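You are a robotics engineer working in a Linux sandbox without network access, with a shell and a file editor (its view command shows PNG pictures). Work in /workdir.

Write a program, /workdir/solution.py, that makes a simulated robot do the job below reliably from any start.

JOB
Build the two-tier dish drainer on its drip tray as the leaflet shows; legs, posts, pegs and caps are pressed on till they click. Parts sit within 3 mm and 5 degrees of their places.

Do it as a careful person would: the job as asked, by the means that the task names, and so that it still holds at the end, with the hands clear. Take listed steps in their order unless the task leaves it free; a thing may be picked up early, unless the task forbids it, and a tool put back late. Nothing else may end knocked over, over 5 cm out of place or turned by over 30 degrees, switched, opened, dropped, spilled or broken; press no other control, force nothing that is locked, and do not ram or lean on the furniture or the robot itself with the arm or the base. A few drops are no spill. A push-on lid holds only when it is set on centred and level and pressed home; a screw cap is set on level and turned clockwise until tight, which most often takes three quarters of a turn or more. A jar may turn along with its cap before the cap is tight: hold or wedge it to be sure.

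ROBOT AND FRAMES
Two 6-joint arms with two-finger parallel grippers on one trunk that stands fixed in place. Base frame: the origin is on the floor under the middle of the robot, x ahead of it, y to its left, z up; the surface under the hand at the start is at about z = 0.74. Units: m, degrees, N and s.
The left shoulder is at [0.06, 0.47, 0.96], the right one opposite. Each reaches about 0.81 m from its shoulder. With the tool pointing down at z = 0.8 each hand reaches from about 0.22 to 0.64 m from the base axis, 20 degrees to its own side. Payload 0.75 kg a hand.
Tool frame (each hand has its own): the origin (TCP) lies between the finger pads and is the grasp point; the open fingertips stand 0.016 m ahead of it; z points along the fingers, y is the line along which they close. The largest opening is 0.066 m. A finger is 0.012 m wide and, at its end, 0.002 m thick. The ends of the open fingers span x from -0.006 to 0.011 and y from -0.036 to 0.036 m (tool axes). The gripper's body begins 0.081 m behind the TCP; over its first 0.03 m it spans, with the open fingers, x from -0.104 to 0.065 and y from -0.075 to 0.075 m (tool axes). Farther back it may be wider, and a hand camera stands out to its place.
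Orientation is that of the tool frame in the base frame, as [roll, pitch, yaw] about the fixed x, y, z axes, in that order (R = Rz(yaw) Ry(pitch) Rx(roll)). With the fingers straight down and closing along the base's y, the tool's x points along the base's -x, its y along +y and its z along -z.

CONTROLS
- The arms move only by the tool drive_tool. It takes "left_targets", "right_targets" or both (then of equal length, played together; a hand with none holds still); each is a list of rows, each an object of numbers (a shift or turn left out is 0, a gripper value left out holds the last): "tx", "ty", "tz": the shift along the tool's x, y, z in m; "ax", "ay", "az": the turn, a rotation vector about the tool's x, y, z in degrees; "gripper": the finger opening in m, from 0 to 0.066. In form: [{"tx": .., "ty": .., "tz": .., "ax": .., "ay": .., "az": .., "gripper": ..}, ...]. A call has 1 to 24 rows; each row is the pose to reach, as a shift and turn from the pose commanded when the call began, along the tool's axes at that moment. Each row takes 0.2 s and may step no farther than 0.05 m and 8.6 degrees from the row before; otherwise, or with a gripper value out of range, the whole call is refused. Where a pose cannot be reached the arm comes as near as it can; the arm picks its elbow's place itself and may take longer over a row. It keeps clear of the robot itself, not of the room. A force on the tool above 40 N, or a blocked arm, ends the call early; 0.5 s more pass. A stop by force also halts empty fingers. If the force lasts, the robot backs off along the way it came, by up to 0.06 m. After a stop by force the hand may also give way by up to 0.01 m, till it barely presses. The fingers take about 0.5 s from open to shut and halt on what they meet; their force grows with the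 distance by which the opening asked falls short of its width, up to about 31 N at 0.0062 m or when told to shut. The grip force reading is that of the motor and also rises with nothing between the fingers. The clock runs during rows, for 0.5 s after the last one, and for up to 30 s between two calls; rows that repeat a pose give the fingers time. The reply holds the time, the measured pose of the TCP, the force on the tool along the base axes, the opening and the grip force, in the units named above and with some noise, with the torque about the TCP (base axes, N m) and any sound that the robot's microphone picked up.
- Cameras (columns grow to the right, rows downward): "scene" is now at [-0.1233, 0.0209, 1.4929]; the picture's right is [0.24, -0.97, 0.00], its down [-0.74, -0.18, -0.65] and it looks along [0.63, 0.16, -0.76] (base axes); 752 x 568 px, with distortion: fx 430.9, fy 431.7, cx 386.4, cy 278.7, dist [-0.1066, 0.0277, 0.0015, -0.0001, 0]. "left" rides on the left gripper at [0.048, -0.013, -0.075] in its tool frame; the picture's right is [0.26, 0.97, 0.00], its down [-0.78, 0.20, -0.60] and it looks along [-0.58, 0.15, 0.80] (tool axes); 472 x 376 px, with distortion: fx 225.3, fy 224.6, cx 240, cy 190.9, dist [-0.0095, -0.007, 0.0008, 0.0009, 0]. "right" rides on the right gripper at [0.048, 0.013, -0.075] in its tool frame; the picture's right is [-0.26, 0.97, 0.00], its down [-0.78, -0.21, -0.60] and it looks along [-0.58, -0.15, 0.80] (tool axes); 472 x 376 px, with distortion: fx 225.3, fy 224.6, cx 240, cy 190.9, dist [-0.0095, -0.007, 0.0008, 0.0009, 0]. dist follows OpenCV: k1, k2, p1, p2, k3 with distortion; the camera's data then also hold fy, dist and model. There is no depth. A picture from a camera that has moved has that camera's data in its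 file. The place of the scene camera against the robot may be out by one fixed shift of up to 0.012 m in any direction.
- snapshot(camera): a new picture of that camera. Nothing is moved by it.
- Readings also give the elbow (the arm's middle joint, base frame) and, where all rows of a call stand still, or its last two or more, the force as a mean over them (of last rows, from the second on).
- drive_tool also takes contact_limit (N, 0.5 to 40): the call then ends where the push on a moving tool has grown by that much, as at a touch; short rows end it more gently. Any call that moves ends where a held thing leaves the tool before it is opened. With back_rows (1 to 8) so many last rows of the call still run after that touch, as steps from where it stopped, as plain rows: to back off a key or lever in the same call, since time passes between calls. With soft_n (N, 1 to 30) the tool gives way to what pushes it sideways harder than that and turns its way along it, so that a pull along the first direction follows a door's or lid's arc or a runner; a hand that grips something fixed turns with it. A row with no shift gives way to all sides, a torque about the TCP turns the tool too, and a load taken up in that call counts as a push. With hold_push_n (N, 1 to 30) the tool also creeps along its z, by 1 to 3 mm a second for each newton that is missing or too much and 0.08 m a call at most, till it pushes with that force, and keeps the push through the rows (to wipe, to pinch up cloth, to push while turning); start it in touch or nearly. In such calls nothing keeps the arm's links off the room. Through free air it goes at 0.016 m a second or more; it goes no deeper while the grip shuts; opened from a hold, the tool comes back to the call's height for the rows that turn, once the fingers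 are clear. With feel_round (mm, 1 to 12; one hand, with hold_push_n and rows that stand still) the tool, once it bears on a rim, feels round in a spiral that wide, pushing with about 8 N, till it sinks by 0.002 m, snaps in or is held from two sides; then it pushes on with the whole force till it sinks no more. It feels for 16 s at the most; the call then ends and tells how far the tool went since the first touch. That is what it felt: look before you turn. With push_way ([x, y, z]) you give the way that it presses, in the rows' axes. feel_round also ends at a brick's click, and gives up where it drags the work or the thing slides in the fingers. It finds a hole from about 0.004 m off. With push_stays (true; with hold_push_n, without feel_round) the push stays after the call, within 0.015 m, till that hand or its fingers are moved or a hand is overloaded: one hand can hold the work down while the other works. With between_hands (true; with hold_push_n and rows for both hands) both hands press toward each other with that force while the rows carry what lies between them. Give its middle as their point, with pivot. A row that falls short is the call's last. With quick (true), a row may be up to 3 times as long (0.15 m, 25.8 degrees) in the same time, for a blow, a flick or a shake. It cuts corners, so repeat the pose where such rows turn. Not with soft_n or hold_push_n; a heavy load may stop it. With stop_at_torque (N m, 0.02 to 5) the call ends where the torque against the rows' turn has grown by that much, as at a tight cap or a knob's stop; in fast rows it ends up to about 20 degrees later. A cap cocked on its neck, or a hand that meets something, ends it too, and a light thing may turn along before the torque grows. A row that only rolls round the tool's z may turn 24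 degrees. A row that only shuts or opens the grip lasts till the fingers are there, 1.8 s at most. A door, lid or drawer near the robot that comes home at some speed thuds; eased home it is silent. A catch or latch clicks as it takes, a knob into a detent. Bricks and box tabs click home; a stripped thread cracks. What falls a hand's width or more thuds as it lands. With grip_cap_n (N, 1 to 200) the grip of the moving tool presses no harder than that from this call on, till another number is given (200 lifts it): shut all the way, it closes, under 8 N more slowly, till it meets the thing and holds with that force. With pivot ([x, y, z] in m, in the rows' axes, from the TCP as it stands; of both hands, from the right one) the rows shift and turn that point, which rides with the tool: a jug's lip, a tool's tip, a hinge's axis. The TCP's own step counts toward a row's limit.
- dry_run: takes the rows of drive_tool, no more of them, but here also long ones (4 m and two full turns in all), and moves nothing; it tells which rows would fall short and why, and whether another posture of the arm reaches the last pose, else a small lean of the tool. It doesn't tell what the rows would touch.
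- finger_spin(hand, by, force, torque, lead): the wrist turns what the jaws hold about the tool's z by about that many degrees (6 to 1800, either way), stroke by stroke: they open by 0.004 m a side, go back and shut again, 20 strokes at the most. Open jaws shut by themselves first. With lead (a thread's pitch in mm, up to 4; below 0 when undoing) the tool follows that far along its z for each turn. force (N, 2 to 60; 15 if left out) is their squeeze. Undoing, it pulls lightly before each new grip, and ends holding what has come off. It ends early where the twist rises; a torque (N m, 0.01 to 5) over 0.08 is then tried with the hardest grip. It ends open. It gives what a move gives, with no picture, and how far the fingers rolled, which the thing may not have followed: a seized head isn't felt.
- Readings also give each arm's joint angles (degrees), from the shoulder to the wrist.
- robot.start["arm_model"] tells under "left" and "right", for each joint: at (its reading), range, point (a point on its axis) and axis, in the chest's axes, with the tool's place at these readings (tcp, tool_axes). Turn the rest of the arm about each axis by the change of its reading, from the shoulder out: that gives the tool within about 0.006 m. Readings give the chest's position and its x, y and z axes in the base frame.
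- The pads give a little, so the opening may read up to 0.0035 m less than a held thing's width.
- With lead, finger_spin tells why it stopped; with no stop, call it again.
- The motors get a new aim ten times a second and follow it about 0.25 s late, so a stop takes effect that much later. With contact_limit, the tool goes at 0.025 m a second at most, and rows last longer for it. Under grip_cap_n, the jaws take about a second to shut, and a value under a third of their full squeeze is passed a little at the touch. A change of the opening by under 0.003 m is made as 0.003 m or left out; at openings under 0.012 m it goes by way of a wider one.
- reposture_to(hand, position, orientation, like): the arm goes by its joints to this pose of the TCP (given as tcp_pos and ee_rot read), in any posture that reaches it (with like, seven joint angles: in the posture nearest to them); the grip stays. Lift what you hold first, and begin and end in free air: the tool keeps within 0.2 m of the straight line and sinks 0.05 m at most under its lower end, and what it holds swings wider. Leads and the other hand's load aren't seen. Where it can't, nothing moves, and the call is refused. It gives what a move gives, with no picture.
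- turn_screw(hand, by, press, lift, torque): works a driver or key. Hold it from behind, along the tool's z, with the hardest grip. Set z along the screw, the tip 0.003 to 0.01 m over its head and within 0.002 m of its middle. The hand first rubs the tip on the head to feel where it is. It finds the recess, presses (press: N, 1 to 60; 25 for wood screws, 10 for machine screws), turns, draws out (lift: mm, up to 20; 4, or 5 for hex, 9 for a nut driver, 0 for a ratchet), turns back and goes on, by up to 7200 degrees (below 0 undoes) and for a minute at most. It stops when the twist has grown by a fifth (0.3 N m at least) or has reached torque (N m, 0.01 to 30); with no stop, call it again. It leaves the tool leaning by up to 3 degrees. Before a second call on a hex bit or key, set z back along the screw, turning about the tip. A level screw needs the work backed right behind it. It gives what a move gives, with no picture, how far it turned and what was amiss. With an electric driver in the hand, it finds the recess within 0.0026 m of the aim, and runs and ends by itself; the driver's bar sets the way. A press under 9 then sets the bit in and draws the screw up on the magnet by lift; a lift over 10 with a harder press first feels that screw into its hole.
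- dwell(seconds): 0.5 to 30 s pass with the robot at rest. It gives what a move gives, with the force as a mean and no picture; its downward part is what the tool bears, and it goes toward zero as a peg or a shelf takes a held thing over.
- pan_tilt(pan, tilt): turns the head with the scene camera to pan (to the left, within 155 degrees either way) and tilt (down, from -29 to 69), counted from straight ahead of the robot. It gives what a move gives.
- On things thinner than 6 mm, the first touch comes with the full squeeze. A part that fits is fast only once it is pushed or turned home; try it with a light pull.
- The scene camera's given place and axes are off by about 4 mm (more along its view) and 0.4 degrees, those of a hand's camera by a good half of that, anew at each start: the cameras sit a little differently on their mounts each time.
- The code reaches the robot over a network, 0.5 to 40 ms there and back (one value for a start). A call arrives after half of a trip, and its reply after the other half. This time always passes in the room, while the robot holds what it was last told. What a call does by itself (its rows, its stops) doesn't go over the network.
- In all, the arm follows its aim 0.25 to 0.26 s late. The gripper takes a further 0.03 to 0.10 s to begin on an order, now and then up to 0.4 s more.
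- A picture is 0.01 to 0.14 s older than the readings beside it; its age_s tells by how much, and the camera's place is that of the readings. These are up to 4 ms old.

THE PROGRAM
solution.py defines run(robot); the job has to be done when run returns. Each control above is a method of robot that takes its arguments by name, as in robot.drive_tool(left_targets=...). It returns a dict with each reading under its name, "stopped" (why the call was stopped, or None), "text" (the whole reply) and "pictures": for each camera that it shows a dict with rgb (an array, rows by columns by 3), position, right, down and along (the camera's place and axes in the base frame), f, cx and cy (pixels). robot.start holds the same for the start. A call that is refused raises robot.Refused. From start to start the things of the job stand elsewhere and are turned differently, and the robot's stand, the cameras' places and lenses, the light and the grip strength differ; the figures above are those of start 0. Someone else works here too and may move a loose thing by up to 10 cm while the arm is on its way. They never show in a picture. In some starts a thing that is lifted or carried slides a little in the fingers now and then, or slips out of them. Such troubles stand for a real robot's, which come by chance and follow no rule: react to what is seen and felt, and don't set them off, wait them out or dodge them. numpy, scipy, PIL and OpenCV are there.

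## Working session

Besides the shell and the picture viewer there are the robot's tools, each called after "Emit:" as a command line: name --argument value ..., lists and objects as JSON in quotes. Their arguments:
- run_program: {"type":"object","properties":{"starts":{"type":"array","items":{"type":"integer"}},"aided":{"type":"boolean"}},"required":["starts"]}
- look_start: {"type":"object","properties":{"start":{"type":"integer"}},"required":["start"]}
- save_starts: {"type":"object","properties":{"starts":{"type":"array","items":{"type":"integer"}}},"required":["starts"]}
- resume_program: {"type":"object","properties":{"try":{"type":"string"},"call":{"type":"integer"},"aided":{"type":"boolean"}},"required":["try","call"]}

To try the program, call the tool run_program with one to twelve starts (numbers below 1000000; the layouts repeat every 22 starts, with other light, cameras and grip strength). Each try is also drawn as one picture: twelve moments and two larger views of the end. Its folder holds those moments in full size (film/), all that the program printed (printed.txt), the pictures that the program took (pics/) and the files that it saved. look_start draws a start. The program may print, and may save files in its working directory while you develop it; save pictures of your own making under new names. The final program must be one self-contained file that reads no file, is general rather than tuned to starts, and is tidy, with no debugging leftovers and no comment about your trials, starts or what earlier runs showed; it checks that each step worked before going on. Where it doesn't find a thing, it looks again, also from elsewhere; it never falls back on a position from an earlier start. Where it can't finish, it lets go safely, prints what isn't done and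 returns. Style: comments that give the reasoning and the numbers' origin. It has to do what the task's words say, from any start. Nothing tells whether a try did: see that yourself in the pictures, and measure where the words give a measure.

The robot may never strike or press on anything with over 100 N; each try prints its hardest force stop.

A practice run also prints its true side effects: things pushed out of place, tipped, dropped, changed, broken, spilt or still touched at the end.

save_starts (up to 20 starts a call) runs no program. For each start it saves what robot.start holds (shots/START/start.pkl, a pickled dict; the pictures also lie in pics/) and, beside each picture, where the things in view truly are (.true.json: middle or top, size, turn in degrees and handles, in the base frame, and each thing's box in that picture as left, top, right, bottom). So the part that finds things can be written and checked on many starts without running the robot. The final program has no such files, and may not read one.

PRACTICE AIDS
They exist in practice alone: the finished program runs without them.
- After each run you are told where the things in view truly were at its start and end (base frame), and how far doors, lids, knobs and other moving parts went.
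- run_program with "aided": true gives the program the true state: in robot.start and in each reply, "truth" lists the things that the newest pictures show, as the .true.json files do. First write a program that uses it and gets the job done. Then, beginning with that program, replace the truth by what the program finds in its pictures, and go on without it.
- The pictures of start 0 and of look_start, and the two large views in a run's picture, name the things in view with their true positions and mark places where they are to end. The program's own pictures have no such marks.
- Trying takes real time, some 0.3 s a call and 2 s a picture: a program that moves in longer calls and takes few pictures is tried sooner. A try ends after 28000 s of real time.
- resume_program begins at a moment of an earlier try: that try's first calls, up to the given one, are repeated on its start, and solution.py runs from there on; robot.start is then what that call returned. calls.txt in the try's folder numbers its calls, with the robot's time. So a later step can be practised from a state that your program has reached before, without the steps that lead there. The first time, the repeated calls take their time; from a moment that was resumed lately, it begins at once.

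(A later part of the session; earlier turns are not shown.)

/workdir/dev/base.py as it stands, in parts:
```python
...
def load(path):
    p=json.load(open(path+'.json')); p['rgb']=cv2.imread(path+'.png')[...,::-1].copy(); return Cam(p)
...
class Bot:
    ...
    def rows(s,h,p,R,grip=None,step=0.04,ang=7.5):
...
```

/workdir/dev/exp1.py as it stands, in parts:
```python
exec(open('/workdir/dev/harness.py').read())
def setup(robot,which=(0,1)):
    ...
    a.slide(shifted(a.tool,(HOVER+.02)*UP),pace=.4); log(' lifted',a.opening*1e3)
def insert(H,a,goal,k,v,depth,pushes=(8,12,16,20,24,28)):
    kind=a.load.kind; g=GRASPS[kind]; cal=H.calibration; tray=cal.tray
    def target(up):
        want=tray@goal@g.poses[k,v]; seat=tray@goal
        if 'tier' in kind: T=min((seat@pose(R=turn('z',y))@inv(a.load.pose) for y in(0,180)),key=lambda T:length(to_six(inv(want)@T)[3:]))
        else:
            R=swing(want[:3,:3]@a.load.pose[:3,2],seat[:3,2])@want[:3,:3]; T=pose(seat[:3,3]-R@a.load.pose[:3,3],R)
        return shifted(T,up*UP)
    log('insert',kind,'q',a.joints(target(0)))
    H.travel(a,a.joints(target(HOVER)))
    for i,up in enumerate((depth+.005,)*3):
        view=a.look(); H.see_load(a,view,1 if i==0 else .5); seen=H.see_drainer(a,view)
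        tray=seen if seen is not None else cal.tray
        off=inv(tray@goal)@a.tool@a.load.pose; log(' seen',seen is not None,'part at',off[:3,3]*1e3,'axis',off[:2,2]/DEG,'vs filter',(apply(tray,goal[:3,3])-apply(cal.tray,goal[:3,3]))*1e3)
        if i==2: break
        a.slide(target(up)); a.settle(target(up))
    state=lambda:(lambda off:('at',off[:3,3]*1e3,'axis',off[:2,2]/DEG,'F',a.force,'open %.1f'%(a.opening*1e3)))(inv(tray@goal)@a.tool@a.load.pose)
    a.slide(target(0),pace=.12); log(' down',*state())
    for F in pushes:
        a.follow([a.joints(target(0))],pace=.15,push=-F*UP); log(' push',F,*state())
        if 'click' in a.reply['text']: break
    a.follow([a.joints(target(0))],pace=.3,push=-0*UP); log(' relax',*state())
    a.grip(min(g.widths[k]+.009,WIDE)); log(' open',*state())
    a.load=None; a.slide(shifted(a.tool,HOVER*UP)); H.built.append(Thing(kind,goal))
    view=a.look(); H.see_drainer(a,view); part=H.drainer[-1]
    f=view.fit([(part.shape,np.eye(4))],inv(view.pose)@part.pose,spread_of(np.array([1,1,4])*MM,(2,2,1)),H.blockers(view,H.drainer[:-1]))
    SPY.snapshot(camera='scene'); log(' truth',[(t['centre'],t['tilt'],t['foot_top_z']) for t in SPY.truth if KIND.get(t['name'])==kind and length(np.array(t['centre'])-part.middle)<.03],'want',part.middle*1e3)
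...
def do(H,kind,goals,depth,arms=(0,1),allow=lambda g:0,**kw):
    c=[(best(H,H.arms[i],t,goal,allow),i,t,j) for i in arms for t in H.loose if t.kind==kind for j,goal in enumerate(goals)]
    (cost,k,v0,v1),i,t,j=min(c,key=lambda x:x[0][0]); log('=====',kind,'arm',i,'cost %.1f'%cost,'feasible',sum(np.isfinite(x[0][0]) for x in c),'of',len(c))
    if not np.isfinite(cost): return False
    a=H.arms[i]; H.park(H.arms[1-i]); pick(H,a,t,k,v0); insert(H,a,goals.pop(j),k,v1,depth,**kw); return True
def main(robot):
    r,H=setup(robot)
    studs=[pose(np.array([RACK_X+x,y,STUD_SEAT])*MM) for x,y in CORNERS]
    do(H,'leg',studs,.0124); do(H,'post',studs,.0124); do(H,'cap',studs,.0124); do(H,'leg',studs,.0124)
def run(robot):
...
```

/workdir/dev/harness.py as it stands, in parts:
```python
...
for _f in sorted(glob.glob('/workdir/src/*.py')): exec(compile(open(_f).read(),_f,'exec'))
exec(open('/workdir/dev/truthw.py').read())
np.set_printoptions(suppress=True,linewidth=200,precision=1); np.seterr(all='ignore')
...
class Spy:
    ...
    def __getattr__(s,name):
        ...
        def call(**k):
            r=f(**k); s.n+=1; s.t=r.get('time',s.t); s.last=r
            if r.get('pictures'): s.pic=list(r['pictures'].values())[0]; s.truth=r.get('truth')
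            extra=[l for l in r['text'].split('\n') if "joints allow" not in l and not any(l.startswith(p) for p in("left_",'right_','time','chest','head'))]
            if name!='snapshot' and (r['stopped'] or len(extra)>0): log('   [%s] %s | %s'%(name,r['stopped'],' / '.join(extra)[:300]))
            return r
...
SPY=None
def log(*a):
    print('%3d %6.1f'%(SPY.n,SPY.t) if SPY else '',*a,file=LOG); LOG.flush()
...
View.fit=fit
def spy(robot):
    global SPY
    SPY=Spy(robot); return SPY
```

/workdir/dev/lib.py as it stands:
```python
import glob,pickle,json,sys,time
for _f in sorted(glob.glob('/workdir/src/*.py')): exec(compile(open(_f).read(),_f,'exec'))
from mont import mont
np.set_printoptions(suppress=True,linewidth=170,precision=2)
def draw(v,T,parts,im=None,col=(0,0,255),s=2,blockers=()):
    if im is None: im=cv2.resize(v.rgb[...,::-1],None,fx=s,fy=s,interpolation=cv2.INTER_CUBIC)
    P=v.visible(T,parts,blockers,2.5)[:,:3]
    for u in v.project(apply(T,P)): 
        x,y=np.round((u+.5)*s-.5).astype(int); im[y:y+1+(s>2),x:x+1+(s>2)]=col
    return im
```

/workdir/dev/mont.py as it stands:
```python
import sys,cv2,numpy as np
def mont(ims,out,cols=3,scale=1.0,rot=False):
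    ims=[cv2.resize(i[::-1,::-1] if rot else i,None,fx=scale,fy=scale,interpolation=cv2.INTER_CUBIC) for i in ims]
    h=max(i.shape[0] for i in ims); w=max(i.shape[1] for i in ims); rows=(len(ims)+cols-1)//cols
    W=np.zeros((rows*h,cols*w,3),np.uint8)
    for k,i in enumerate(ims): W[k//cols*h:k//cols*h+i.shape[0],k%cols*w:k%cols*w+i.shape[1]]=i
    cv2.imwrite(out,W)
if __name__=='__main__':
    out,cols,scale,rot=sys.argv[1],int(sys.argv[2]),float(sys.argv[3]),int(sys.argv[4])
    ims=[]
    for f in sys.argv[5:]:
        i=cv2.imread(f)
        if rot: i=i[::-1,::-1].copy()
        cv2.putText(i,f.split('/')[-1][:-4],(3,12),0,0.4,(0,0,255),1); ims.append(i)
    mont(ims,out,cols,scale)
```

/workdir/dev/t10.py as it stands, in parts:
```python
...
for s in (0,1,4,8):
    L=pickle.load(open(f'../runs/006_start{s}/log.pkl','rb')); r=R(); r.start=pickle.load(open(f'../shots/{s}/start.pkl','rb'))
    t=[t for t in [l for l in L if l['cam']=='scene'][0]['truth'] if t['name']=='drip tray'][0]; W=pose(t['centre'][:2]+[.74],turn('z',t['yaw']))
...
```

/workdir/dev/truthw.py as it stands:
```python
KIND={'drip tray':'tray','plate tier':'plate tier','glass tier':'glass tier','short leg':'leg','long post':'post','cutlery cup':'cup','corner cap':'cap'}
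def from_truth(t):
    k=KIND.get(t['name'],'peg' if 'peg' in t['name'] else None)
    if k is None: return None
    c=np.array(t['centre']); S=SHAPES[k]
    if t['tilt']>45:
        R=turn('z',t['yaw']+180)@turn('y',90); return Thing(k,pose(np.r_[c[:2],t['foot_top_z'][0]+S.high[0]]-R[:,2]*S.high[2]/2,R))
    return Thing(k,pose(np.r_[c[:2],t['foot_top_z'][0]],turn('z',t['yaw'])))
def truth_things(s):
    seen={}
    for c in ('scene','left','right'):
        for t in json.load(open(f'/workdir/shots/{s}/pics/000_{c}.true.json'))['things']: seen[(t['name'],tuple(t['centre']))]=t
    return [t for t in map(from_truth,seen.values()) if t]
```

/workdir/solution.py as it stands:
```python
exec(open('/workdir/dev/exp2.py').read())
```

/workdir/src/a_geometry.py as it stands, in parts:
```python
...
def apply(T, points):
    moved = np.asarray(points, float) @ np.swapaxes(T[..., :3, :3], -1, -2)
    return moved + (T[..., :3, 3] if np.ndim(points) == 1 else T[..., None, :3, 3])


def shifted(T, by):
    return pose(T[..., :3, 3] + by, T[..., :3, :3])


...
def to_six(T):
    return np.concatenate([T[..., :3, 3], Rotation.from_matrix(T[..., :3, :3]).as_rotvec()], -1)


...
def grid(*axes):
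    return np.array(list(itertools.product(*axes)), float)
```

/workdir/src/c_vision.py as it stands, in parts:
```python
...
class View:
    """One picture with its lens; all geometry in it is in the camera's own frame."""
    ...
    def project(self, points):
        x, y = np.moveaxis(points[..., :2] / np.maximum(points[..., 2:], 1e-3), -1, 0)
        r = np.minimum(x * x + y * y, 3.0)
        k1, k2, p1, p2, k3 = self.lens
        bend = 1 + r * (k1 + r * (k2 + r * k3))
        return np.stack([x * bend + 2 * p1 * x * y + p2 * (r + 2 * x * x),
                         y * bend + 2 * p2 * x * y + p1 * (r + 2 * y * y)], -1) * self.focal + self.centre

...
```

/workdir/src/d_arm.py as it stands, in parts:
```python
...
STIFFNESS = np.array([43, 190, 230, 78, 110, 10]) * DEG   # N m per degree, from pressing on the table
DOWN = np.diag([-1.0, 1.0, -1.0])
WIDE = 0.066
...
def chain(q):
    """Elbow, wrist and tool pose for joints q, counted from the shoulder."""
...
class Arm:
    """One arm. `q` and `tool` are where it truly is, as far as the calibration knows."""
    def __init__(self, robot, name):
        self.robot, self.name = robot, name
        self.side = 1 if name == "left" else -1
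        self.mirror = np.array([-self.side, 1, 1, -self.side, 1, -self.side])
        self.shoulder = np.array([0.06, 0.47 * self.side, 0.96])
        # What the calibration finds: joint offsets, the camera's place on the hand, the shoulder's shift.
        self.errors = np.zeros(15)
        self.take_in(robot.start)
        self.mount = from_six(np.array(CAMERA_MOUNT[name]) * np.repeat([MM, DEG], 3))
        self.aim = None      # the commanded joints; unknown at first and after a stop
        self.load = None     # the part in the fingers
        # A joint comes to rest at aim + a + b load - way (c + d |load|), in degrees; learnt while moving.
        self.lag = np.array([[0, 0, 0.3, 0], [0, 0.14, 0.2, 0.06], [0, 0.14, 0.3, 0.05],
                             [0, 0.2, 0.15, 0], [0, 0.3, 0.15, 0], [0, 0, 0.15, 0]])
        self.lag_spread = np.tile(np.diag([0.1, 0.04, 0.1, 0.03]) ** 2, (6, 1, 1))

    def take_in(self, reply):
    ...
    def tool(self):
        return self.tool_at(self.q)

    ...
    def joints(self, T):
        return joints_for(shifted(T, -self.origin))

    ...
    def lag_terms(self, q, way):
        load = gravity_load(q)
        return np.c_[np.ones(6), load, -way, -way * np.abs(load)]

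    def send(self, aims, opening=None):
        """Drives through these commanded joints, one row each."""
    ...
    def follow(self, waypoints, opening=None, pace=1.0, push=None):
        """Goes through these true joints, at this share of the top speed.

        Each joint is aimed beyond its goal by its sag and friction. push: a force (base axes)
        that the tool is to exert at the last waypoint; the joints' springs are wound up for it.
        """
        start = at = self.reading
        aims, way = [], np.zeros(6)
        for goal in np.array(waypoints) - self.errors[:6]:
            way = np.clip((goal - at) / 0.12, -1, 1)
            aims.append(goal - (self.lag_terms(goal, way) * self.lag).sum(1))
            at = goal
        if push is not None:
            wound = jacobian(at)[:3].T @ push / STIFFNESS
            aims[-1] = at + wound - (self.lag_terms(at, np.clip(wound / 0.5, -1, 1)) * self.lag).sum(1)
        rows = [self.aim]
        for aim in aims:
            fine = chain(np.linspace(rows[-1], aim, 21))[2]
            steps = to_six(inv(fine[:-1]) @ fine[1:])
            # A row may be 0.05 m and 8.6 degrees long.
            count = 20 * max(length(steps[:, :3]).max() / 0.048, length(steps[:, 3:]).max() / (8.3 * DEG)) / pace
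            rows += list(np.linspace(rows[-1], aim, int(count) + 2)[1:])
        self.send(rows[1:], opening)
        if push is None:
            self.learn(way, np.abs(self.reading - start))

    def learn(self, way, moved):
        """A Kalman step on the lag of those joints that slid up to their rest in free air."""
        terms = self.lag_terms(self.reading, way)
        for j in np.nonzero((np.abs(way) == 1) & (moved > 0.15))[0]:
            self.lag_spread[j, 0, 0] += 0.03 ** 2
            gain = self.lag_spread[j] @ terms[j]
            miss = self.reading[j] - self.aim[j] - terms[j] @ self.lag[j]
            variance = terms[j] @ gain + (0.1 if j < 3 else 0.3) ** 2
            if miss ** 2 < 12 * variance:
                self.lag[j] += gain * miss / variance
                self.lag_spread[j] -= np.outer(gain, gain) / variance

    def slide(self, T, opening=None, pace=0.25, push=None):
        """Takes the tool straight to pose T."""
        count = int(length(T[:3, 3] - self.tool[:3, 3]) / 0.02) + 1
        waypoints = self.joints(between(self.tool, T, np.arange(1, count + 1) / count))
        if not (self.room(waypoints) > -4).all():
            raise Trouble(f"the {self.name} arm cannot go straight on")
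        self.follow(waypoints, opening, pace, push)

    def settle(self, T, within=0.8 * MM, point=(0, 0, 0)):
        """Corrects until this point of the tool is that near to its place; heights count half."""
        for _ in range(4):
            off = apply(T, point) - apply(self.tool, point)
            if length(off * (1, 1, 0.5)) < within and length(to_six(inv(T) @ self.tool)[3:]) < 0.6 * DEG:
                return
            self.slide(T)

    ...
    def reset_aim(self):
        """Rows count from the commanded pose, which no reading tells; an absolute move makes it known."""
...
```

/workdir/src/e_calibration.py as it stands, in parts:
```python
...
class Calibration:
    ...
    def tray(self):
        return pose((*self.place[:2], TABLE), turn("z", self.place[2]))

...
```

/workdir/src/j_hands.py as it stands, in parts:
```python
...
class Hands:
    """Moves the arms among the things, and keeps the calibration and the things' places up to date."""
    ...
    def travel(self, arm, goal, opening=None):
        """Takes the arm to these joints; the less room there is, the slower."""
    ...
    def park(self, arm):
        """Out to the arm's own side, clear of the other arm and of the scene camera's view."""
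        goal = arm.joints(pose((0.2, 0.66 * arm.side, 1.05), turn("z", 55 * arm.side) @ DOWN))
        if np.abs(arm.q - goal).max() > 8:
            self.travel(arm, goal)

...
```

```bash
cd /workdir/runs/013_start4; cat log.txt; python3 - <<'E'
import pickle,numpy as np
np.set_printoptions(suppress=True,linewidth=200,precision=2,floatmode='fixed',sign=' ')
D=pickle.load(open('d.pkl','rb')); b=D[0][2]
for t,tm,aim,rd,raw,p,e in D[:44]: print('%-5s %5.1f'%(t,tm),(aim-b)[:1],rd-b,raw[:3],np.round(np.array(p)*1e3,1)[:3].tolist())
E
```

```text
go     16.0 [ 0.00] [ 0.20  0.76  0.61  0.34  0.68 -0.39] [ 50.50  40.20  69.50] [477.4, -46.1, 870.1]
dwell  17.0 [ 0.00] [ 0.21  0.80  0.49  0.28  0.69 -0.43] [ 50.50  40.30  69.30] [477.7, -45.7, 870.5]
dwell  18.0 [ 0.00] [ 0.21  0.82  0.44  0.28  0.69 -0.44] [ 50.50  40.30  69.30] [477.9, -45.6, 870.6]
dwell  19.5 [ 0.00] [ 0.20  0.82  0.44  0.23  0.63 -0.34] [ 50.50  40.30  69.30] [478.1, -45.5, 870.7]
dwell  22.0 [ 0.00] [ 0.19  0.86  0.34  0.29  0.63 -0.40] [ 50.50  40.40  69.20] [478.4, -45.2, 870.9]
dwell  27.5 [ 0.00] [ 0.17  0.93  0.25  0.23  0.58 -0.36] [ 50.50  40.40  69.10] [478.9, -45.0, 870.8]
dwell  38.0 [ 0.00] [ 0.14  1.07  0.09  0.20  0.59 -0.30] [ 50.40  40.50  69.00] [479.6, -44.8, 870.4]
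same   38.7 [ 0.00] [ 0.15  1.08  0.07  0.20  0.58 -0.29] [ 50.40  40.50  69.00] [479.6, -44.7, 870.3]
same   39.5 [ 0.00] [ 0.15  1.11  0.03  0.20  0.62 -0.30] [ 50.40  40.60  68.90] [479.6, -44.7, 870.3]
same   40.2 [ 0.00] [ 0.15  1.11  0.03  0.20  0.62 -0.30] [ 50.40  40.60  68.90] [479.6, -44.7, 870.3]
same   40.9 [ 0.00] [ 0.14  1.13  0.02  0.20  0.61 -0.30] [ 50.40  40.60  68.90] [479.7, -44.7, 870.2]
ramp   41.6 [ 0.00] [ 0.14  1.13  0.02  0.20  0.61 -0.30] [ 50.40  40.60  68.90] [479.7, -44.7, 870.2]
ramp   42.5 [ 0.20] [ 0.11  1.08  0.11  0.47  0.69 -0.04] [ 50.40  40.60  69.00] [479.0, -45.1, 869.8]
ramp   43.4 [ 0.40] [ 0.15  1.11  0.50  0.44  0.51  0.10] [ 50.40  40.60  69.40] [477.8, -45.8, 867.3]
ramp   44.1 [ 0.60] [ 0.19  1.40  0.54  0.84  1.21  0.19] [ 50.50  40.90  69.40] [475.1, -47.6, 863.0]
ramp   44.8 [ 0.80] [ 0.54  1.44  1.01  0.75  0.98  0.69] [ 50.80  40.90  69.90] [471.6, -46.4, 860.0]
ramp   45.6 [ 1.00] [ 0.69  1.55  1.14  0.86  1.08  1.07] [ 51.00  41.00  70.00] [469.6, -46.1, 858.0]
ramp   46.3 [ 1.20] [ 0.82  1.61  1.44  1.29  1.06  1.08] [ 51.10  41.10  70.30] [466.6, -45.8, 855.2]
ramp   47.0 [ 1.40] [ 1.12  2.15  1.47  1.28  1.63  1.34] [ 51.40  41.60  70.30] [462.8, -46.3, 849.0]
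ramp   47.8 [ 1.60] [ 1.30  2.29  1.55  1.59  1.99  1.52] [ 51.60  41.80  70.40] [459.8, -46.3, 846.5]
ramp   48.5 [ 1.80] [ 1.43  2.43  1.92  2.09  1.98  1.44] [ 51.70  41.90  70.80] [456.4, -46.4, 842.5]
ramp   49.3 [ 2.00] [ 1.68  2.54  2.14  2.15  2.02  1.88] [ 52.00  42.00  71.00] [453.5, -45.8, 840.1]
ramp   50.0 [ 1.80] [ 1.70  2.56  2.26  2.09  2.22  1.84] [ 52.00  42.00  71.10] [452.8, -46.9, 839.1]
ramp   50.9 [ 1.60] [ 1.71  2.61  2.13  2.01  2.11  1.36] [ 52.00  42.10  71.00] [453.4, -46.1, 839.5]
ramp   51.7 [ 1.40] [ 1.61  2.59  1.97  1.89  1.60  1.31] [ 51.90  42.10  70.90] [455.8, -44.7, 841.2]
ramp   52.4 [ 1.20] [ 1.50  2.61  1.85  1.75  1.42  1.20] [ 51.80  42.10  70.70] [457.5, -44.7, 841.9]
ramp   53.3 [ 1.00] [ 1.32  2.59  1.77  1.27  1.31  1.14] [ 51.60  42.10  70.60] [460.3, -45.9, 843.0]
ramp   54.0 [ 0.80] [ 1.10  2.60  1.42  1.17  1.07  0.97] [ 51.40  42.10  70.30] [463.7, -45.4, 845.3]
ramp   54.8 [ 0.60] [ 0.95  2.55  1.33  0.86  1.14  0.90] [ 51.20  42.10  70.20] [465.7, -46.7, 846.5]
ramp   55.5 [ 0.40] [ 0.73  2.45  1.31  0.60  0.52  0.51] [ 51.00  42.00  70.10] [469.0, -46.5, 848.5]
ramp   56.2 [ 0.20] [ 0.60  2.35  1.25  0.24  0.52  0.42] [ 50.90  41.90  70.10] [471.1, -47.5, 850.2]
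ramp   56.9 [ 0.00] [ 0.26  2.10  1.07  0.26  0.31  0.21] [ 50.60  41.60  69.90] [474.7, -48.2, 854.0]
big    58.1 [ 2.00] [ 1.76  2.38  2.29  1.88  1.82  2.05] [ 52.10  41.90  71.10] [453.5, -45.4, 841.2]
dwell  59.6 [ 2.00] [ 1.80  2.38  2.35  2.03  1.94  2.08] [ 52.10  41.90  71.20] [452.5, -45.5, 840.7]
big    60.9 [-2.00] [-1.87  0.27 -1.26 -1.72 -1.49 -1.85] [ 48.40  39.70  67.60] [506.2, -50.9, 891.5]
dwell  62.4 [-2.00] [-1.87  0.20 -1.28 -2.03 -1.62 -1.90] [ 48.40  39.70  67.60] [507.1, -50.8, 892.8]
big    63.5 [ 2.00] [ 1.70  2.45  2.04  2.08  1.99  1.42] [ 52.00  41.90  70.90] [454.0, -45.1, 841.6]
dwell  65.0 [ 2.00] [ 1.72  2.52  2.11  2.04  2.00  1.50] [ 52.00  42.00  71.00] [453.6, -45.4, 840.6]
big    66.1 [-2.00] [-1.89  0.14 -1.09 -1.55 -1.45 -2.23] [ 48.40  39.60  67.80] [505.6, -51.4, 891.6]
dwell  67.6 [-2.00] [-1.90 -0.05 -1.12 -1.64 -1.87 -2.21] [ 48.40  39.40  67.70] [506.6, -50.1, 894.4]
big    68.8 [ 2.00] [ 1.81  2.39  2.26  1.81  1.93  1.93] [ 52.10  41.90  71.10] [453.2, -45.3, 841.3]
dwell  70.3 [ 2.00] [ 1.85  2.55  2.22  1.88  1.97  1.95] [ 52.10  42.00  71.10] [452.7, -45.2, 839.8]
big    71.4 [-2.00] [-1.92  0.11 -0.88 -1.48 -1.73 -1.82] [ 48.40  39.60  68.00] [505.4, -51.4, 890.8]
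dwell  72.9 [-2.00] [-1.91  0.07 -0.95 -1.45 -1.74 -1.84] [ 48.40  39.60  67.90] [505.5, -51.0, 891.7]
```

```bash
cd /workdir; cat > dev/exp2.py <<'E'
exec(open('/workdir/dev/harness.py').read())
def main(robot):
    r=spy(robot); H=Hands(r); H.built=[]; D=[]
    for a in H.arms: a.reset_aim(); H.park(a)
    a=H.arms[1]; rnd=np.random.default_rng(0)
    def rec(tag): D.append((tag,a.reply['time'],a.aim.copy(),a.reading.copy())); pickle.dump(D,open('d.pkl','wb'))
    q0=np.array([50,40,70,-20,50,40.]); H.travel(a,q0); rec('go')
    base=a.aim.copy()
    for size in (.0005,.005,.03):
        for k in range(6): g=base+size*(-1)**k; a.send([g]*4); rec('tiny%g'%size)
    d=np.array([1,2,2,2,2,2.])
    for k in range(12):
        a.send(np.linspace(a.aim,base-d,4)[1:]); a.send(list(np.linspace(a.aim,base,4)[1:])+[base]*5); rec('fast')
    for k in range(10):
        a.send(np.linspace(a.aim,base-d,4)[1:]); a.send(list(np.linspace(a.aim,base,16)[1:])+[base]*5); rec('slow')
    for k in range(10):
        a.send(np.linspace(a.aim,base-d,4)[1:]); T=shifted(chain(base)[2],a.shoulder)
        r.reposture_to(hand='right',position=T[:3,3].tolist(),like=np.insert(base*a.mirror,2,0).tolist(),orientation=Rotation.from_matrix(T[:3,:3]).as_euler('xyz',degrees=True).tolist()); a.aim=base; a.take_in(r.dwell(seconds=.5)); rec('repo')
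def run(robot):
    try: main(robot)
    except Exception: log(traceback.format_exc()); print('failed')
E
```

```text
(no output)
```

Emit:
run_program --starts '[4]' --aided true

```text
start 4: the program ran to its end; ended at 164 s after 98 calls; force stops 0; side effects: none; picture: runs/014_start4/film.png
truly, at the start (base frame, m): drip tray middle [0.491, 0.034, 0.751], turned -91.0 degrees; cutlery cup middle [0.52, -0.505, 0.783], turned -85.0 degrees; plate tier middle [0.349, 0.346, 0.761], turned -89.0 degrees; glass tier middle [0.44, -0.302, 0.761], turned -90.0 degrees; short leg middle [0.332, 0.162, 0.75], turned 52.0 degrees; long post middle [0.495, 0.428, 0.801], turned -59.0 degrees; corner cap middle [0.637, -0.041, 0.751], turned 50.0 degrees; short leg middle [0.264, 0.112, 0.75], turned -101.0 degrees; long post middle [0.525, 0.379, 0.801], turned -59.0 degrees; corner cap middle [0.309, 0.036, 0.751], turned -60.0 degrees; short leg middle [0.354, -0.15, 0.75], turned 174.0 degrees; long post middle [0.555, 0.329, 0.801], turned -59.0 degrees; corner cap middle [0.368, -0.029, 0.751], turned -168.0 degrees; short leg middle [0.295, -0.075, 0.75], turned 16.0 degrees; long post middle [0.585, 0.279, 0.801], turned -59.0 degrees; corner cap middle [0.33, -0.194, 0.751], turned -148.0 degrees
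truly, at the end (base frame, m): drip tray middle [0.491, 0.034, 0.751], turned -91.0 degrees; cutlery cup middle [0.52, -0.505, 0.783], turned -85.0 degrees; plate tier middle [0.349, 0.346, 0.761], turned -89.0 degrees; glass tier middle [0.44, -0.302, 0.761], turned -90.0 degrees; short leg middle [0.332, 0.162, 0.75], turned 52.0 degrees; long post middle [0.495, 0.428, 0.801], turned -59.0 degrees; corner cap middle [0.637, -0.041, 0.751], turned 50.0 degrees; short leg middle [0.264, 0.112, 0.75], turned -101.0 degrees; long post middle [0.525, 0.379, 0.801], turned -59.0 degrees; corner cap middle [0.309, 0.036, 0.751], turned -60.0 degrees; short leg middle [0.354, -0.15, 0.75], turned 174.0 degrees; long post middle [0.555, 0.329, 0.801], turned -59.0 degrees; corner cap middle [0.368, -0.029, 0.751], turned -168.0 degrees; short leg middle [0.295, -0.075, 0.75], turned 16.0 degrees; long post middle [0.585, 0.279, 0.801], turned -59.0 degrees; corner cap middle [0.33, -0.194, 0.751], turned -148.0 degrees
```

```bash
cd /workdir/runs/014_start4; cat log.txt; cd /workdir/dev; python3 - <<'E'
from lib import *
np.set_printoptions(suppress=True,linewidth=200,precision=2,floatmode='fixed',sign=' ')
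D=pickle.load(open('../runs/014_start4/d.pkl','rb')); b=D[0][2]
for t,tm,aim,rd in D[:19]: print('%-5s %5.1f'%(t,tm),rd-b)
for tag in ('fast','slow','repo'):
    Q=np.array([d[3] for d in D if d[0]==tag]); T=chain(Q)[2]; e=to_six(inv(chain(Q.mean(0))[2])@T)/np.repeat([MM,DEG],3)
    print(tag,'mean',Q.mean(0)-b,'sd',Q.std(0),'\n  cart sd',T[:,:3,3].std(0)*1e3,e[:,3:].std(0), 'dt',np.diff([d[1] for d in D if d[0]==tag]).mean())
E
```

```text
go     15.9 [ 0.16  0.82  0.60  0.33  0.53 -0.30]
tiny0.0005  17.3 [ 0.17  0.81  0.59  0.11  0.20 -0.15]
tiny0.0005  18.6 [ 0.19  0.83  0.58  0.07  0.19 -0.10]
tiny0.0005  19.9 [ 0.18  0.84  0.57  0.06  0.18 -0.10]
tiny0.0005  21.2 [ 0.18  0.84  0.57  0.06  0.18 -0.10]
tiny0.0005  22.5 [ 0.18  0.87  0.53  0.06  0.19 -0.10]
tiny0.0005  23.9 [ 0.17  0.88  0.51  0.06  0.19 -0.11]
tiny0.005  25.2 [ 0.16  0.91  0.47  0.07  0.20 -0.12]
tiny0.005  26.5 [ 0.16  0.91  0.47  0.07  0.20 -0.12]
tiny0.005  27.8 [ 0.16  0.93  0.46  0.07  0.19 -0.12]
tiny0.005  29.1 [ 0.14  0.93  0.47  0.13  0.13 -0.16]
tiny0.005  30.5 [ 0.13  0.93  0.49  0.13  0.09 -0.16]
tiny0.005  31.8 [ 0.13  0.94  0.49  0.13  0.08 -0.16]
tiny0.03  33.1 [ 0.14  0.96  0.48  0.08 -0.01 -0.12]
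tiny0.03  34.4 [ 0.13  0.95  0.51  0.08  0.02 -0.13]
tiny0.03  35.8 [ 0.12  0.96  0.50  0.12  0.06 -0.16]
tiny0.03  37.1 [ 0.12  0.98  0.46  0.06  0.14 -0.06]
tiny0.03  38.4 [ 0.12  0.97  0.50  0.07  0.03 -0.06]
tiny0.03  39.7 [ 0.10  0.99  0.46  0.12  0.09 -0.10]
fast mean [-0.24  0.60  0.09  0.01  0.13 -0.25] sd [ 0.10  0.12  0.22  0.28  0.23  0.19] 
  cart sd [ 0.38  0.41  0.60] [ 0.20  0.13  0.15] dt 3.2454545454545456
slow mean [-0.21  0.51  0.21 -0.00  0.02 -0.21] sd [ 0.05  0.08  0.07  0.16  0.10  0.13] 
  cart sd [ 0.50  0.48  0.45] [ 0.13  0.09  0.17] dt 5.655555555555555
repo mean [-0.26  0.58  0.17  0.02  0.05 -0.19] sd [ 0.07  0.10  0.14  0.24  0.21  0.21] 
  cart sd [ 0.41  0.42  0.72] [ 0.13  0.20  0.08] dt 2.9111111111111097
```

```bash
cd /workdir; python3 - <<'E'
p='src/d_arm.py'; s=open(p).read()
s=s.replace('''        self.lag = np.array([[0, 0, 0.3, 0], [0, 0.14, 0.2, 0.06], [0, 0.14, 0.3, 0.05],
                             [0, 0.2, 0.15, 0], [0, 0.3, 0.15, 0], [0, 0, 0.15, 0]])''','''        self.lag = np.array([[0, 0, 0.22, 0], [0, 0.14, 0.2, 0.06], [0, 0.14, 0.3, 0.05],
                             [0, 0.2, 0.1, 0], [0, 0.2, 0.05, 0], [0, 0, 0.15, 0]])''')
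s=s.replace('''        self.send(rows[1:], opening)
        if push is None:
            self.learn(way, np.abs(self.reading - start))
''','''        self.send(rows[1:] + rows[-1:] * 2, opening)   # two still rows let the joints come to rest
        if push is None:
            self.learn(way, np.abs(self.reading - start))
''')
a=s.index('        terms = self.lag_terms(self.reading, way)'); b=s.index('    def slide(')
s=s[:a]+'''        terms = self.lag_terms(self.reading, way)
        # The rule holds only locally: after a long way, its constant part has to be learnt anew.
        self.lag_spread[:, 0, 0] += 0.02 ** 2 + 0.12 ** 2 * min(moved.max() / 20, 1)
        self.miss = self.reading - self.aim - (terms * self.lag).sum(1)
        for j in np.nonzero(np.abs(way) == 1)[0]:
            gain = self.lag_spread[j] @ terms[j]
            variance = terms[j] @ gain + SCATTER[j] ** 2
            # A joint that stuck tells something only if it should have slid.
            if (moved[j] > 0.1 or self.miss[j] * way[j] < 0) and self.miss[j] ** 2 < 25 * variance:
                self.lag[j] += gain * self.miss[j] / variance
                self.lag_spread[j] -= np.outer(gain, gain) / variance

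'''+s[b:]
s=s.replace('''DOWN = np.diag''','''SCATTER = np.array([0.08, 0.1, 0.13, 0.2, 0.17, 0.16])    # degrees by which a repeated move ends otherwise
DOWN = np.diag''')
open(p,'w').write(s)
p='dev/harness.py'; s=open(p).read()
s=s.replace('def spy(robot):','''_follow=Arm.follow; MOVES=[]
def follow(self,waypoints,opening=None,pace=1.0,push=None):
    b=(self.name,self.reading.copy(),self.aim.copy(),np.array(waypoints)-self.errors[:6],push,self.load.kind if self.load else None,SPY.t)
    try: _follow(self,waypoints,opening,pace,push)
    finally: MOVES.append(b+(self.reading.copy(),None if self.aim is None else self.aim.copy(),self.force.copy(),SPY.t)); pickle.dump(MOVES,open('moves.pkl','wb'))
Arm.follow=follow
def spy(robot):''')
open(p,'w').write(s)
p='dev/exp1.py'; s=open(p).read()
s=s.replace('''for i,up in enumerate((depth+.005,)*3):''','''for i,up in enumerate((depth+.004,)*2):''').replace('if i==2: break','if i==1: break')
s=s.replace('''    a.slide(target(0),pace=.12); log(' down',*state())
    for F in pushes:
        a.follow([a.joints(target(0))],pace=.15,push=-F*UP); log(' push',F,*state())''','''    a.settle(target(depth+.001)); log(' near',*state())
    a.slide(target(depth-.004),pace=.12); log(' down',*state())
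    for F in pushes:
        z=(inv(tray@goal)@a.tool@a.load.pose)[2,3]
        a.follow([a.joints(target(max(z-.004,0)))],pace=.15,push=-F*UP); log(' push',F,*state())''')
s=s.replace('pushes=(8,12,16,20,24,28)','pushes=(2,4,6,9,12,16,20,24,28)')
s=s.replace('''    do(H,'leg',studs,.0124); do(H,'post',studs,.0124); do(H,'cap',studs,.0124); do(H,'leg',studs,.0124)''','''    for i in range(4): do(H,'leg',studs,.0124)''')
open(p,'w').write(s)
E
echo "exec(open('/workdir/dev/exp1.py').read())" > solution.py
```

```text
(no output)
```

Emit:
run_program --starts '[4,17]' --aided true

```text
start 4: the program ran to its end; ended at 241 s after 138 calls; force stops 0; side effects: none; picture: runs/015_start4/film.png
truly, at the start (base frame, m): drip tray middle [0.491, 0.034, 0.751], turned -91.0 degrees; cutlery cup middle [0.52, -0.505, 0.783], turned -85.0 degrees; plate tier middle [0.349, 0.346, 0.761], turned -89.0 degrees; glass tier middle [0.44, -0.302, 0.761], turned -90.0 degrees; short leg middle [0.332, 0.162, 0.75], turned 52.0 degrees; long post middle [0.495, 0.428, 0.801], turned -59.0 degrees; corner cap middle [0.637, -0.041, 0.751], turned 50.0 degrees; short leg middle [0.264, 0.112, 0.75], turned -101.0 degrees; long post middle [0.525, 0.379, 0.801], turned -59.0 degrees; corner cap middle [0.309, 0.036, 0.751], turned -60.0 degrees; short leg middle [0.354, -0.15, 0.75], turned 174.0 degrees; long post middle [0.555, 0.329, 0.801], turned -59.0 degrees; corner cap middle [0.368, -0.029, 0.751], turned -168.0 degrees; short leg middle [0.295, -0.075, 0.75], turned 16.0 degrees; long post middle [0.585, 0.279, 0.801], turned -59.0 degrees; corner cap middle [0.33, -0.194, 0.751], turned -148.0 degrees
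truly, at the end (base frame, m): drip tray middle [0.49, 0.034, 0.751], turned -91.0 degrees; cutlery cup middle [0.52, -0.505, 0.783], turned -85.0 degrees; plate tier middle [0.349, 0.346, 0.761], turned -89.0 degrees; glass tier middle [0.44, -0.302, 0.761], turned -90.0 degrees; short leg middle [0.427, 0.18, 0.771], turned -134.0 degrees; long post middle [0.495, 0.428, 0.801], turned -59.0 degrees; corner cap middle [0.637, -0.041, 0.751], turned 50.0 degrees; short leg middle [0.424, -0.04, 0.771], turned 167.0 degrees; long post middle [0.525, 0.379, 0.801], turned -59.0 degrees; corner cap middle [0.309, 0.036, 0.751], turned -60.0 degrees; short leg middle [0.354, -0.15, 0.75], turned 174.0 degrees; long post middle [0.555, 0.329, 0.801], turned -59.0 degrees; corner cap middle [0.368, -0.029, 0.751], turned -168.0 degrees; short leg middle [0.554, -0.042, 0.771], turned -91.0 degrees; long post middle [0.585, 0.279, 0.801], turned -59.0 degrees; corner cap middle [0.33, -0.194, 0.751], turned -148.0 degrees

start 17: the program ran to its end; ended at 64 s after 36 calls; force stops 0; side effects: none; picture: runs/015_start17/film.png
truly, at the start (base frame, m): drip tray middle [0.493, 0.08, 0.751], turned -90.0 degrees; cutlery cup middle [0.633, -0.072, 0.783], turned 1.0 degrees; plate tier middle [0.369, 0.378, 0.761], turned 179.0 degrees; glass tier middle [0.433, -0.342, 0.761], turned 93.0 degrees; short leg middle [0.357, 0.152, 0.75], turned 126.0 degrees; long post middle [0.593, 0.479, 0.801], turned -72.0 degrees; corner cap middle [0.581, -0.15, 0.751], turned -66.0 degrees; short leg middle [0.361, -0.135, 0.75], turned 13.0 degrees; long post middle [0.611, 0.424, 0.801], turned -72.0 degrees; corner cap middle [0.291, -0.208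, 0.751], turned 17.0 degrees; short leg middle [0.375, 0.057, 0.75], turned 88.0 degrees; long post middle [0.629, 0.369, 0.801], turned -72.0 degrees; corner cap middle [0.649, 0.133, 0.751], turned -154.0 degrees; short leg middle [0.34, 0.214, 0.75], turned -31.0 degrees; long post middle [0.647, 0.314, 0.801], turned -72.0 degrees; corner cap middle [0.314, -0.002, 0.751], turned -78.0 degrees
truly, at the end (base frame, m): drip tray middle [0.511, 0.119, 0.751], turned -91.0 degrees; cutlery cup middle [0.633, -0.072, 0.783], turned 1.0 degrees; plate tier middle [0.369, 0.378, 0.761], turned 179.0 degrees; glass tier middle [0.433, -0.342, 0.761], turned 93.0 degrees; short leg middle [0.357, 0.152, 0.75], turned 126.0 degrees; long post middle [0.593, 0.479, 0.801], turned -72.0 degrees; corner cap middle [0.581, -0.15, 0.751], turned -66.0 degrees; short leg middle [0.361, -0.135, 0.75], turned 13.0 degrees; long post middle [0.611, 0.424, 0.801], turned -72.0 degrees; corner cap middle [0.291, -0.208, 0.751], turned 17.0 degrees; short leg middle [0.375, 0.057, 0.75], turned 88.0 degrees; long post middle [0.629, 0.369, 0.801], turned -72.0 degrees; corner cap middle [0.649, 0.133, 0.751], turned -154.0 degrees; short leg middle [0.34, 0.214, 0.75], turned -31.0 degrees; long post middle [0.647, 0.314, 0.801], turned -72.0 degrees; corner cap middle [0.314, -0.002, 0.751], turned -78.0 degrees
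failed
```

```bash
cd /workdir/runs/; for s in 4 17; do sed -n '/=====/,$p' 015_start$s/log.txt | grep -v "fit \|hover off\|above off\|lifted\|relax\|down off" | cut -c1-170 | head -75; done
```

```text
 40   94.4 ===== leg arm 0 cost 2.4 feasible 12 of 32
 41  100.0 pick leg [332.  162.  750.3] lean 50.0 pt [ 0.  0. 19.] q [-65.3  45.1  92.1  37.8  68.8  40.4]
 47  110.1  settled off [ 0.4  1.1 -0.5 -0.2  0.1 -0.1]
 48  111.0  gripped 19.5 33.1 off [-0.1  1.5 -0.3 -0.2  0.1 -0.1]
 49  113.0 insert leg q [ -57.2   47.9   86.    52.8   70.5 -131.5]
 52  119.0  seen True part at [-0.6  0.8 34.6] axis [ 3.2 -2.3] vs filter [ 0.  -0.6  0.5]
 55  122.1  seen True part at [-0.7  0.1 15.3] axis [-1.1  1.7] vs filter [-0.1 -0.8  0.4]
 59  127.0  near at [-1.   0.5 13.7] axis [0.2 0.1] F [ 0.6 -2.1 -1.9] open 19.5
 60  128.6  down at [-1.3 -0.3  7.7] axis [0.4 0. ] F [ 1.1 -0.1  1.2] open 19.5
 61  129.7  push 2 at [-1.1 -0.6  4.3] axis [0.1 0. ] F [-0.4  0.5  0.8] open 19.5
 62  131.0  push 4 at [-1.3 -0.9  1.1] axis [0.2 0. ] F [-0.8  0.   7.9] open 19.5
 63  132.1  push 6 at [-1.4 -0.6  0.9] axis [ 0.3 -0.1] F [-1.2  0.4 11.4] open 19.5
 64  133.3    [drive_tool] None | heard: snap
 64  133.3  push 9 at [-1.5 -0.7 -0.2] axis [ 0.5 -0. ] F [-0.2  0.3 13.9] open 19.5
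 65  134.4  push 12 at [-1.5 -0.6 -0.2] axis [ 0.8 -0.2] F [-0.8  0.1 17.9] open 19.5
 66  135.5  push 16 at [-1.6 -0.6 -0.2] axis [ 0.9 -0.2] F [-0.7 -0.8 21.9] open 19.5
 67  136.6  push 20 at [-1.6 -0.6 -0.1] axis [ 0.9 -0.2] F [-0.2  0.3 26. ] open 19.5
 68  137.8  push 24 at [-1.6 -0.4 -0.1] axis [ 0.9 -0.2] F [-1.   0.1 30. ] open 19.5
 69  138.9  push 28 at [-1.5 -0.4 -0.2] axis [ 0.9 -0.3] F [-0.1  0.4 35.1] open 19.5
 71  141.5  open at [ 0.2 -2.1 -1.8] axis [0.2 0.2] F [ 0.4  0.2 -0.1] open 29.4
 74  143.2  truth [([0.427, 0.179, 0.771], 0, [0.75, 0.792])] want [428.4 179.2 770.8]
 74  143.2 ===== leg arm 0 cost 3.1 feasible 5 of 18
 74  143.2 pick leg [264.  112.  750.3] lean -50.0 pt [ 0.  0. 19.] q [-45.   30.7 124.7 -91.   32.2 139.8]
 79  155.4  settled off [ 0.3 -1.1 -0.3  0.1  0.2 -0.1]
 80  156.3  gripped 19.7 33.1 off [ 0.4 -0.9 -0.3  0.3  0.3  0.3]
 81  158.2 insert leg q [-65.6  54.4  73.7  71.   38.4  76.3]
 83  162.6  seen True part at [ 0.1  0.9 35.6] axis [-0.1  0.9] vs filter [-0.8  0.3 -0.2]
 87  166.6  seen True part at [-0.4 -0.  15.5] axis [-0.   0.2] vs filter [-0.7  0.3 -0.1]
 88  168.2  near at [ 0.2  0.3 14.2] axis [-0.1  0.1] F [-0.5  2.5  0.8] open 19.7
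 89  169.3  down at [0.  0.3 8.6] axis [0.  0.3] F [-0.1  1.7  1.5] open 19.7
 90  170.7  push 2 at [-0.4 -0.1  2.8] axis [0.1 0. ] F [ 0.7 -1.8  1.8] open 19.7
 91  172.0  push 4 at [-0.9  0.2  0.5] axis [ 0.3 -0.1] F [-1.   0.8  8.3] open 19.7
 92  173.1  push 6 at [-0.9  0.2  0.4] axis [ 0.4 -0.2] F [-0.2 -0.7 11.7] open 19.7
 93  174.4    [drive_tool] None | heard: snap
 93  174.4  push 9 at [-0.8 -0.1 -0.5] axis [ 0.3 -0.2] F [ 0.7 -3.3 13.8] open 19.7
 94  175.7  push 12 at [-0.9  0.1 -0.5] axis [ 0.6 -0.4] F [ 1.2  0.5 19.2] open 19.7
 95  177.1  push 16 at [-1.   0.2 -0.5] axis [ 0.5 -0.4] F [-0.2  0.  22.3] open 19.7
 96  178.4  push 20 at [-1.   0.3 -0.5] axis [ 0.5 -0.4] F [-0.6  1.5 27.3] open 19.7
 97  179.7  push 24 at [-1.1  0.5 -0.5] axis [ 0.4 -0.5] F [-0.6  1.4 31.1] open 19.7
 98  181.0  push 28 at [-1.1  0.5 -0.5] axis [ 0.8 -0.6] F [ 0.   2.1 35.5] open 19.7
100  184.3  open at [-0.6 -0.2 -0.9] axis [ 0.4 -0.1] F [-0.5 -0.8 -0.7] open 29.8
103  186.0  truth [([0.425, -0.04, 0.771], 0, [0.75, 0.792])] want [426.4 -40.7 770.8]
103  186.0 ===== leg arm 1 cost 7.4 feasible 1 of 8
105  194.8 pick leg [295.  -75.  750.3] lean -50.0 pt [ 0.  0. 19.] q [ 72.   35.  113.7 -80.5  32.7 127.3]
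111  205.1  settled off [-0.2  0.1 -0.   0.3  0.1 -0.1]
112  206.1  gripped 19.7 33.5 off [-0.4  2.2 -0.  -0.3  0.   0. ]
113  208.0 insert leg q [27.7 64.7 51.7 58.4 52.3 85.1]
115  213.2  seen True part at [ 1.3 -0.4 34.1] axis [-0.8 -0.4] vs filter [-0.7 -0.  -0.2]
121  219.4  seen True part at [-0.8 -0.5 16.3] axis [0.3 0.1] vs filter [-0.5  0.1 -0. ]
123  222.1  near at [ 0.   0.2 14.5] axis [ 0.1 -0.1] F [ 4.4  2.7 -0.8] open 19.7
124  223.8  down at [-0.6 -0.5  9. ] axis [ 0.2 -0.1] F [-3.2 -1.2  2.1] open 19.7
125  225.2  push 2 at [ 0.9 -1.2  1.1] axis [-0.4  0.2] F [-0.7 -0.7  2.9] open 19.7
126  226.7  push 4 at [-0.1 -0.6  0.9] axis [0.2 0.3] F [-1.9 -1.4  9.9] open 19.7
127  227.8  push 6 at [-0.1 -0.6  0.9] axis [0.3 0.4] F [-1.7 -3.6 11.7] open 19.7
128  229.1    [drive_tool] None | heard: snap
128  229.1  push 9 at [ 0.5 -0.6  0.1] axis [0.4 0.6] F [-4.  -3.3 16. ] open 19.7
129  230.4  push 12 at [ 0.5 -0.6  0.1] axis [0.4 0.5] F [-1.5 -4.2 18.2] open 19.7
130  231.8  push 16 at [ 0.4 -0.6 -0. ] axis [0.5 0.5] F [-3.2 -4.1 24.9] open 19.7
131  233.1  push 20 at [ 0.3 -0.6  0.1] axis [0.5 0.6] F [-4.3 -4.4 27.7] open 19.7
132  234.4  push 24 at [ 0.3 -0.6  0.1] axis [0.5 0.8] F [-4.8 -5.3 32.1] open 19.7
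133  235.7  push 28 at [ 0.3 -0.6  0.1] axis [0.5 0.8] F [-4.4 -4.  37.3] open 19.7
135  238.8  open at [ 0.2  1.1 -0.4] axis [-0.   0.1] F [ 2.8  2.3 -1.1] open 29.6
138  240.7  truth [([0.554, -0.042, 0.771], 0, [0.75, 0.792])] want [556.4 -42.  770.8]
138  240.7 ===== leg arm 0 cost inf feasible 0 of 2
```

```bash
cd /workdir/runs/015_start17; cut -c1-170 log.txt | tail -32 | head -22; cd /workdir/dev; python3 mont.py /tmp/m.png 4 0.5 0 ../runs/015_start17/film/*.png 2>/dev/null || ls ../runs/015_start17/film
```

```text
  8   17.8   fit 0 tray share 0.71 n 744 off [-12.4   3.4  -8.4   0.9   2.8  -0.7] 0.3s
 11   24.5   fit 1 tray share 0.65 n 567 off [10.7  8.3  8.1  0.6 -0.9 -0.5] 0.2s
 14   32.2   fit 2 tray share 0.60 n 598 off [ 0.7  0.7  0.1  0.5 -0.4  0. ] 0.2s
 16   36.4   fit 3 tray share 0.79 n 783 off [ 0.7 -0.8  1.1  0.   0.2 -0. ] 0.2s
 18   42.0   fit 4 tray share 0.60 n 641 off [-0.2  0.5 -0.3  0.1  0.2 -0. ] 0.2s
 20   44.2   fit 5 tray share 0.65 n 766 off [-0.1  0.5  0.2 -0.2  0.1  0. ] 0.1s
 22   48.1   fit 6 tray share 0.21 n 701 off [-2.7  4.6 -7.9  0.6  1.   0.4] 0.2s
 24   51.0   fit 7 tray share 0.13 n 761 off [ 1.9  0.1  0.   0.1 -0.7 -0.8] 0.2s
 26   53.0   fit 8 tray share 0.13 n 638 off [ 2.   2.7 -0.5  0.1 -0.2  0.2] 0.1s
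 28   54.7   fit 9 tray share 0.13 n 693 off [ 2.7  0.7  3.3  0.  -0.7 -0.6] 0.2s
 30   56.9   fit 10 tray share 0.13 n 654 off [ 0.4  0.6 -0.6  0.3 -0.4 -0.4] 0.1s
 32   59.0   fit 11 tray share 0.15 n 691 off [-0.8  2.7 -0.3  0.6 -0.4 -0.2] 0.2s
 34   60.7   fit 12 tray share 0.11 n 616 off [ 0.9 -2.8  1.4 -0.4 -0.2 -0.3] 0.1s
 36   64.0   fit 13 tray share 0.12 n 591 off [ 1.6  2.3  3.3  0.4  0.1 -0.5] 0.2s
 36   64.0 Traceback (most recent call last):
  File "<string>", line 66, in run
  File "<string>", line 62, in main
  File "<string>", line 10, in setup
  File "/workdir/src/j_hands.py", line 84, in calibrate
    raise Trouble(f"the {arm.name} camera does not find the tray")
<run_path>.Trouble: the left camera does not find the tray
```

View /workdir/runs/015_start17/film.png

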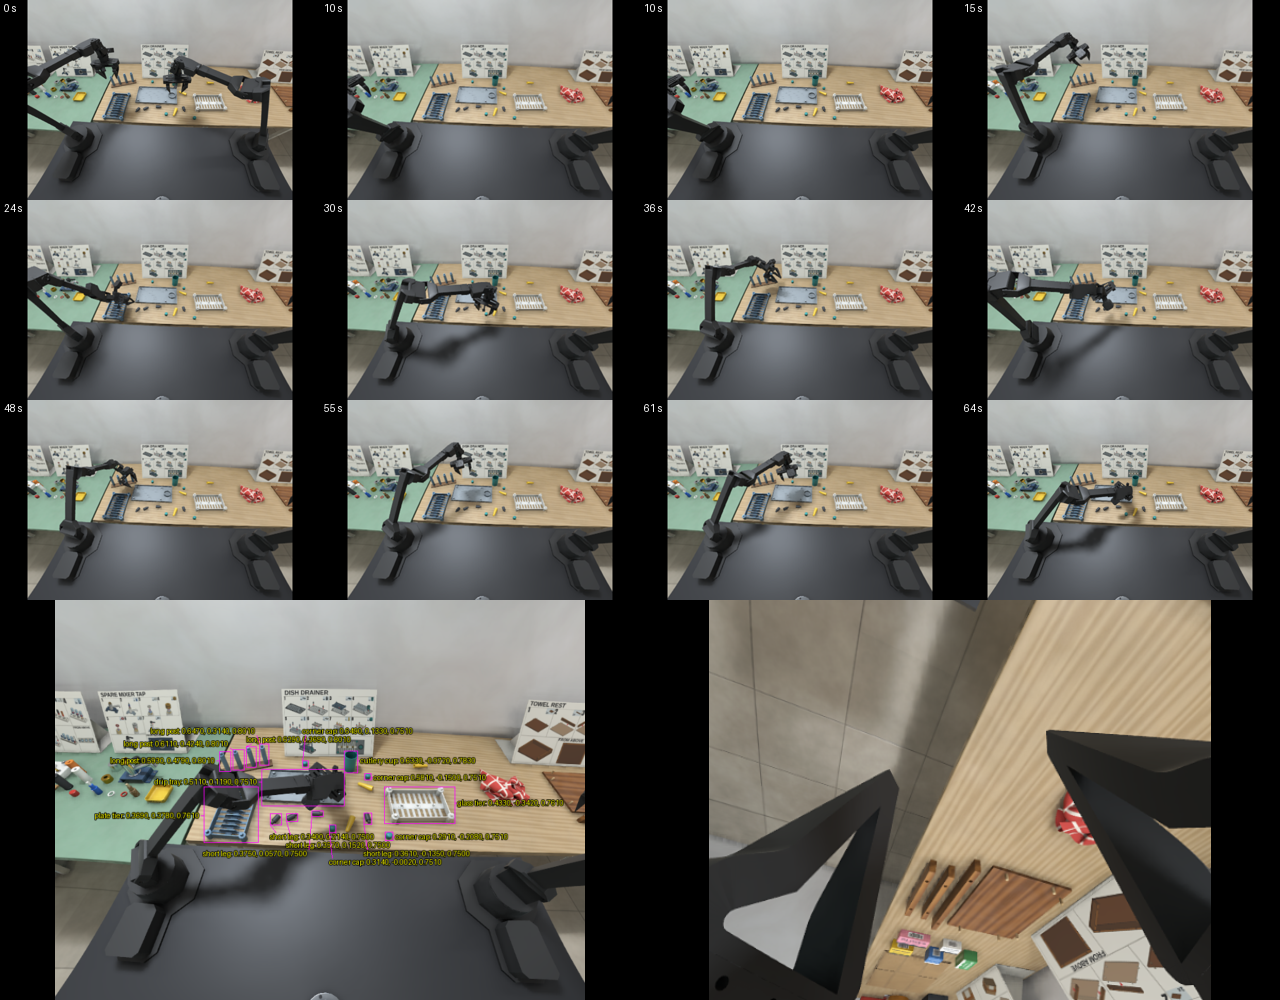

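```bash
cd /workdir/dev; cat > t13.py <<'E'
from lib import *
exec(open('truthw.py').read())
import matplotlib
E
python3 t13.py 2>&1 | tail -1; cat > t13.py <<'E'
from lib import *
exec(open('truthw.py').read())
np.set_printoptions(precision=2,floatmode='fixed',sign=' ')
ims=[]
for s in range(22):
    v=View(pickle.load(open(f'../shots/{s}/start.pkl','rb'))['pictures']['scene'])
    g=grid(np.arange(.95,.15,-.003),np.arange(.7,-.85,-.003)); P=np.c_[g,np.full(len(g),TABLE)]
    u=v.project(apply(inv(v.pose),P)).astype(np.float32).reshape(267,-1,2)
    top=cv2.remap(v.rgb,u[...,0],u[...,1],cv2.INTER_LINEAR); cv2.putText(top,str(s),(3,14),0,.5,(255,0,0),2); ims.append(top[...,::-1])
mont(ims[:12],'/tmp/m.png',3)
E
python3 t13.py
```

```text
ModuleNotFoundError: No module named 'matplotlib'
```

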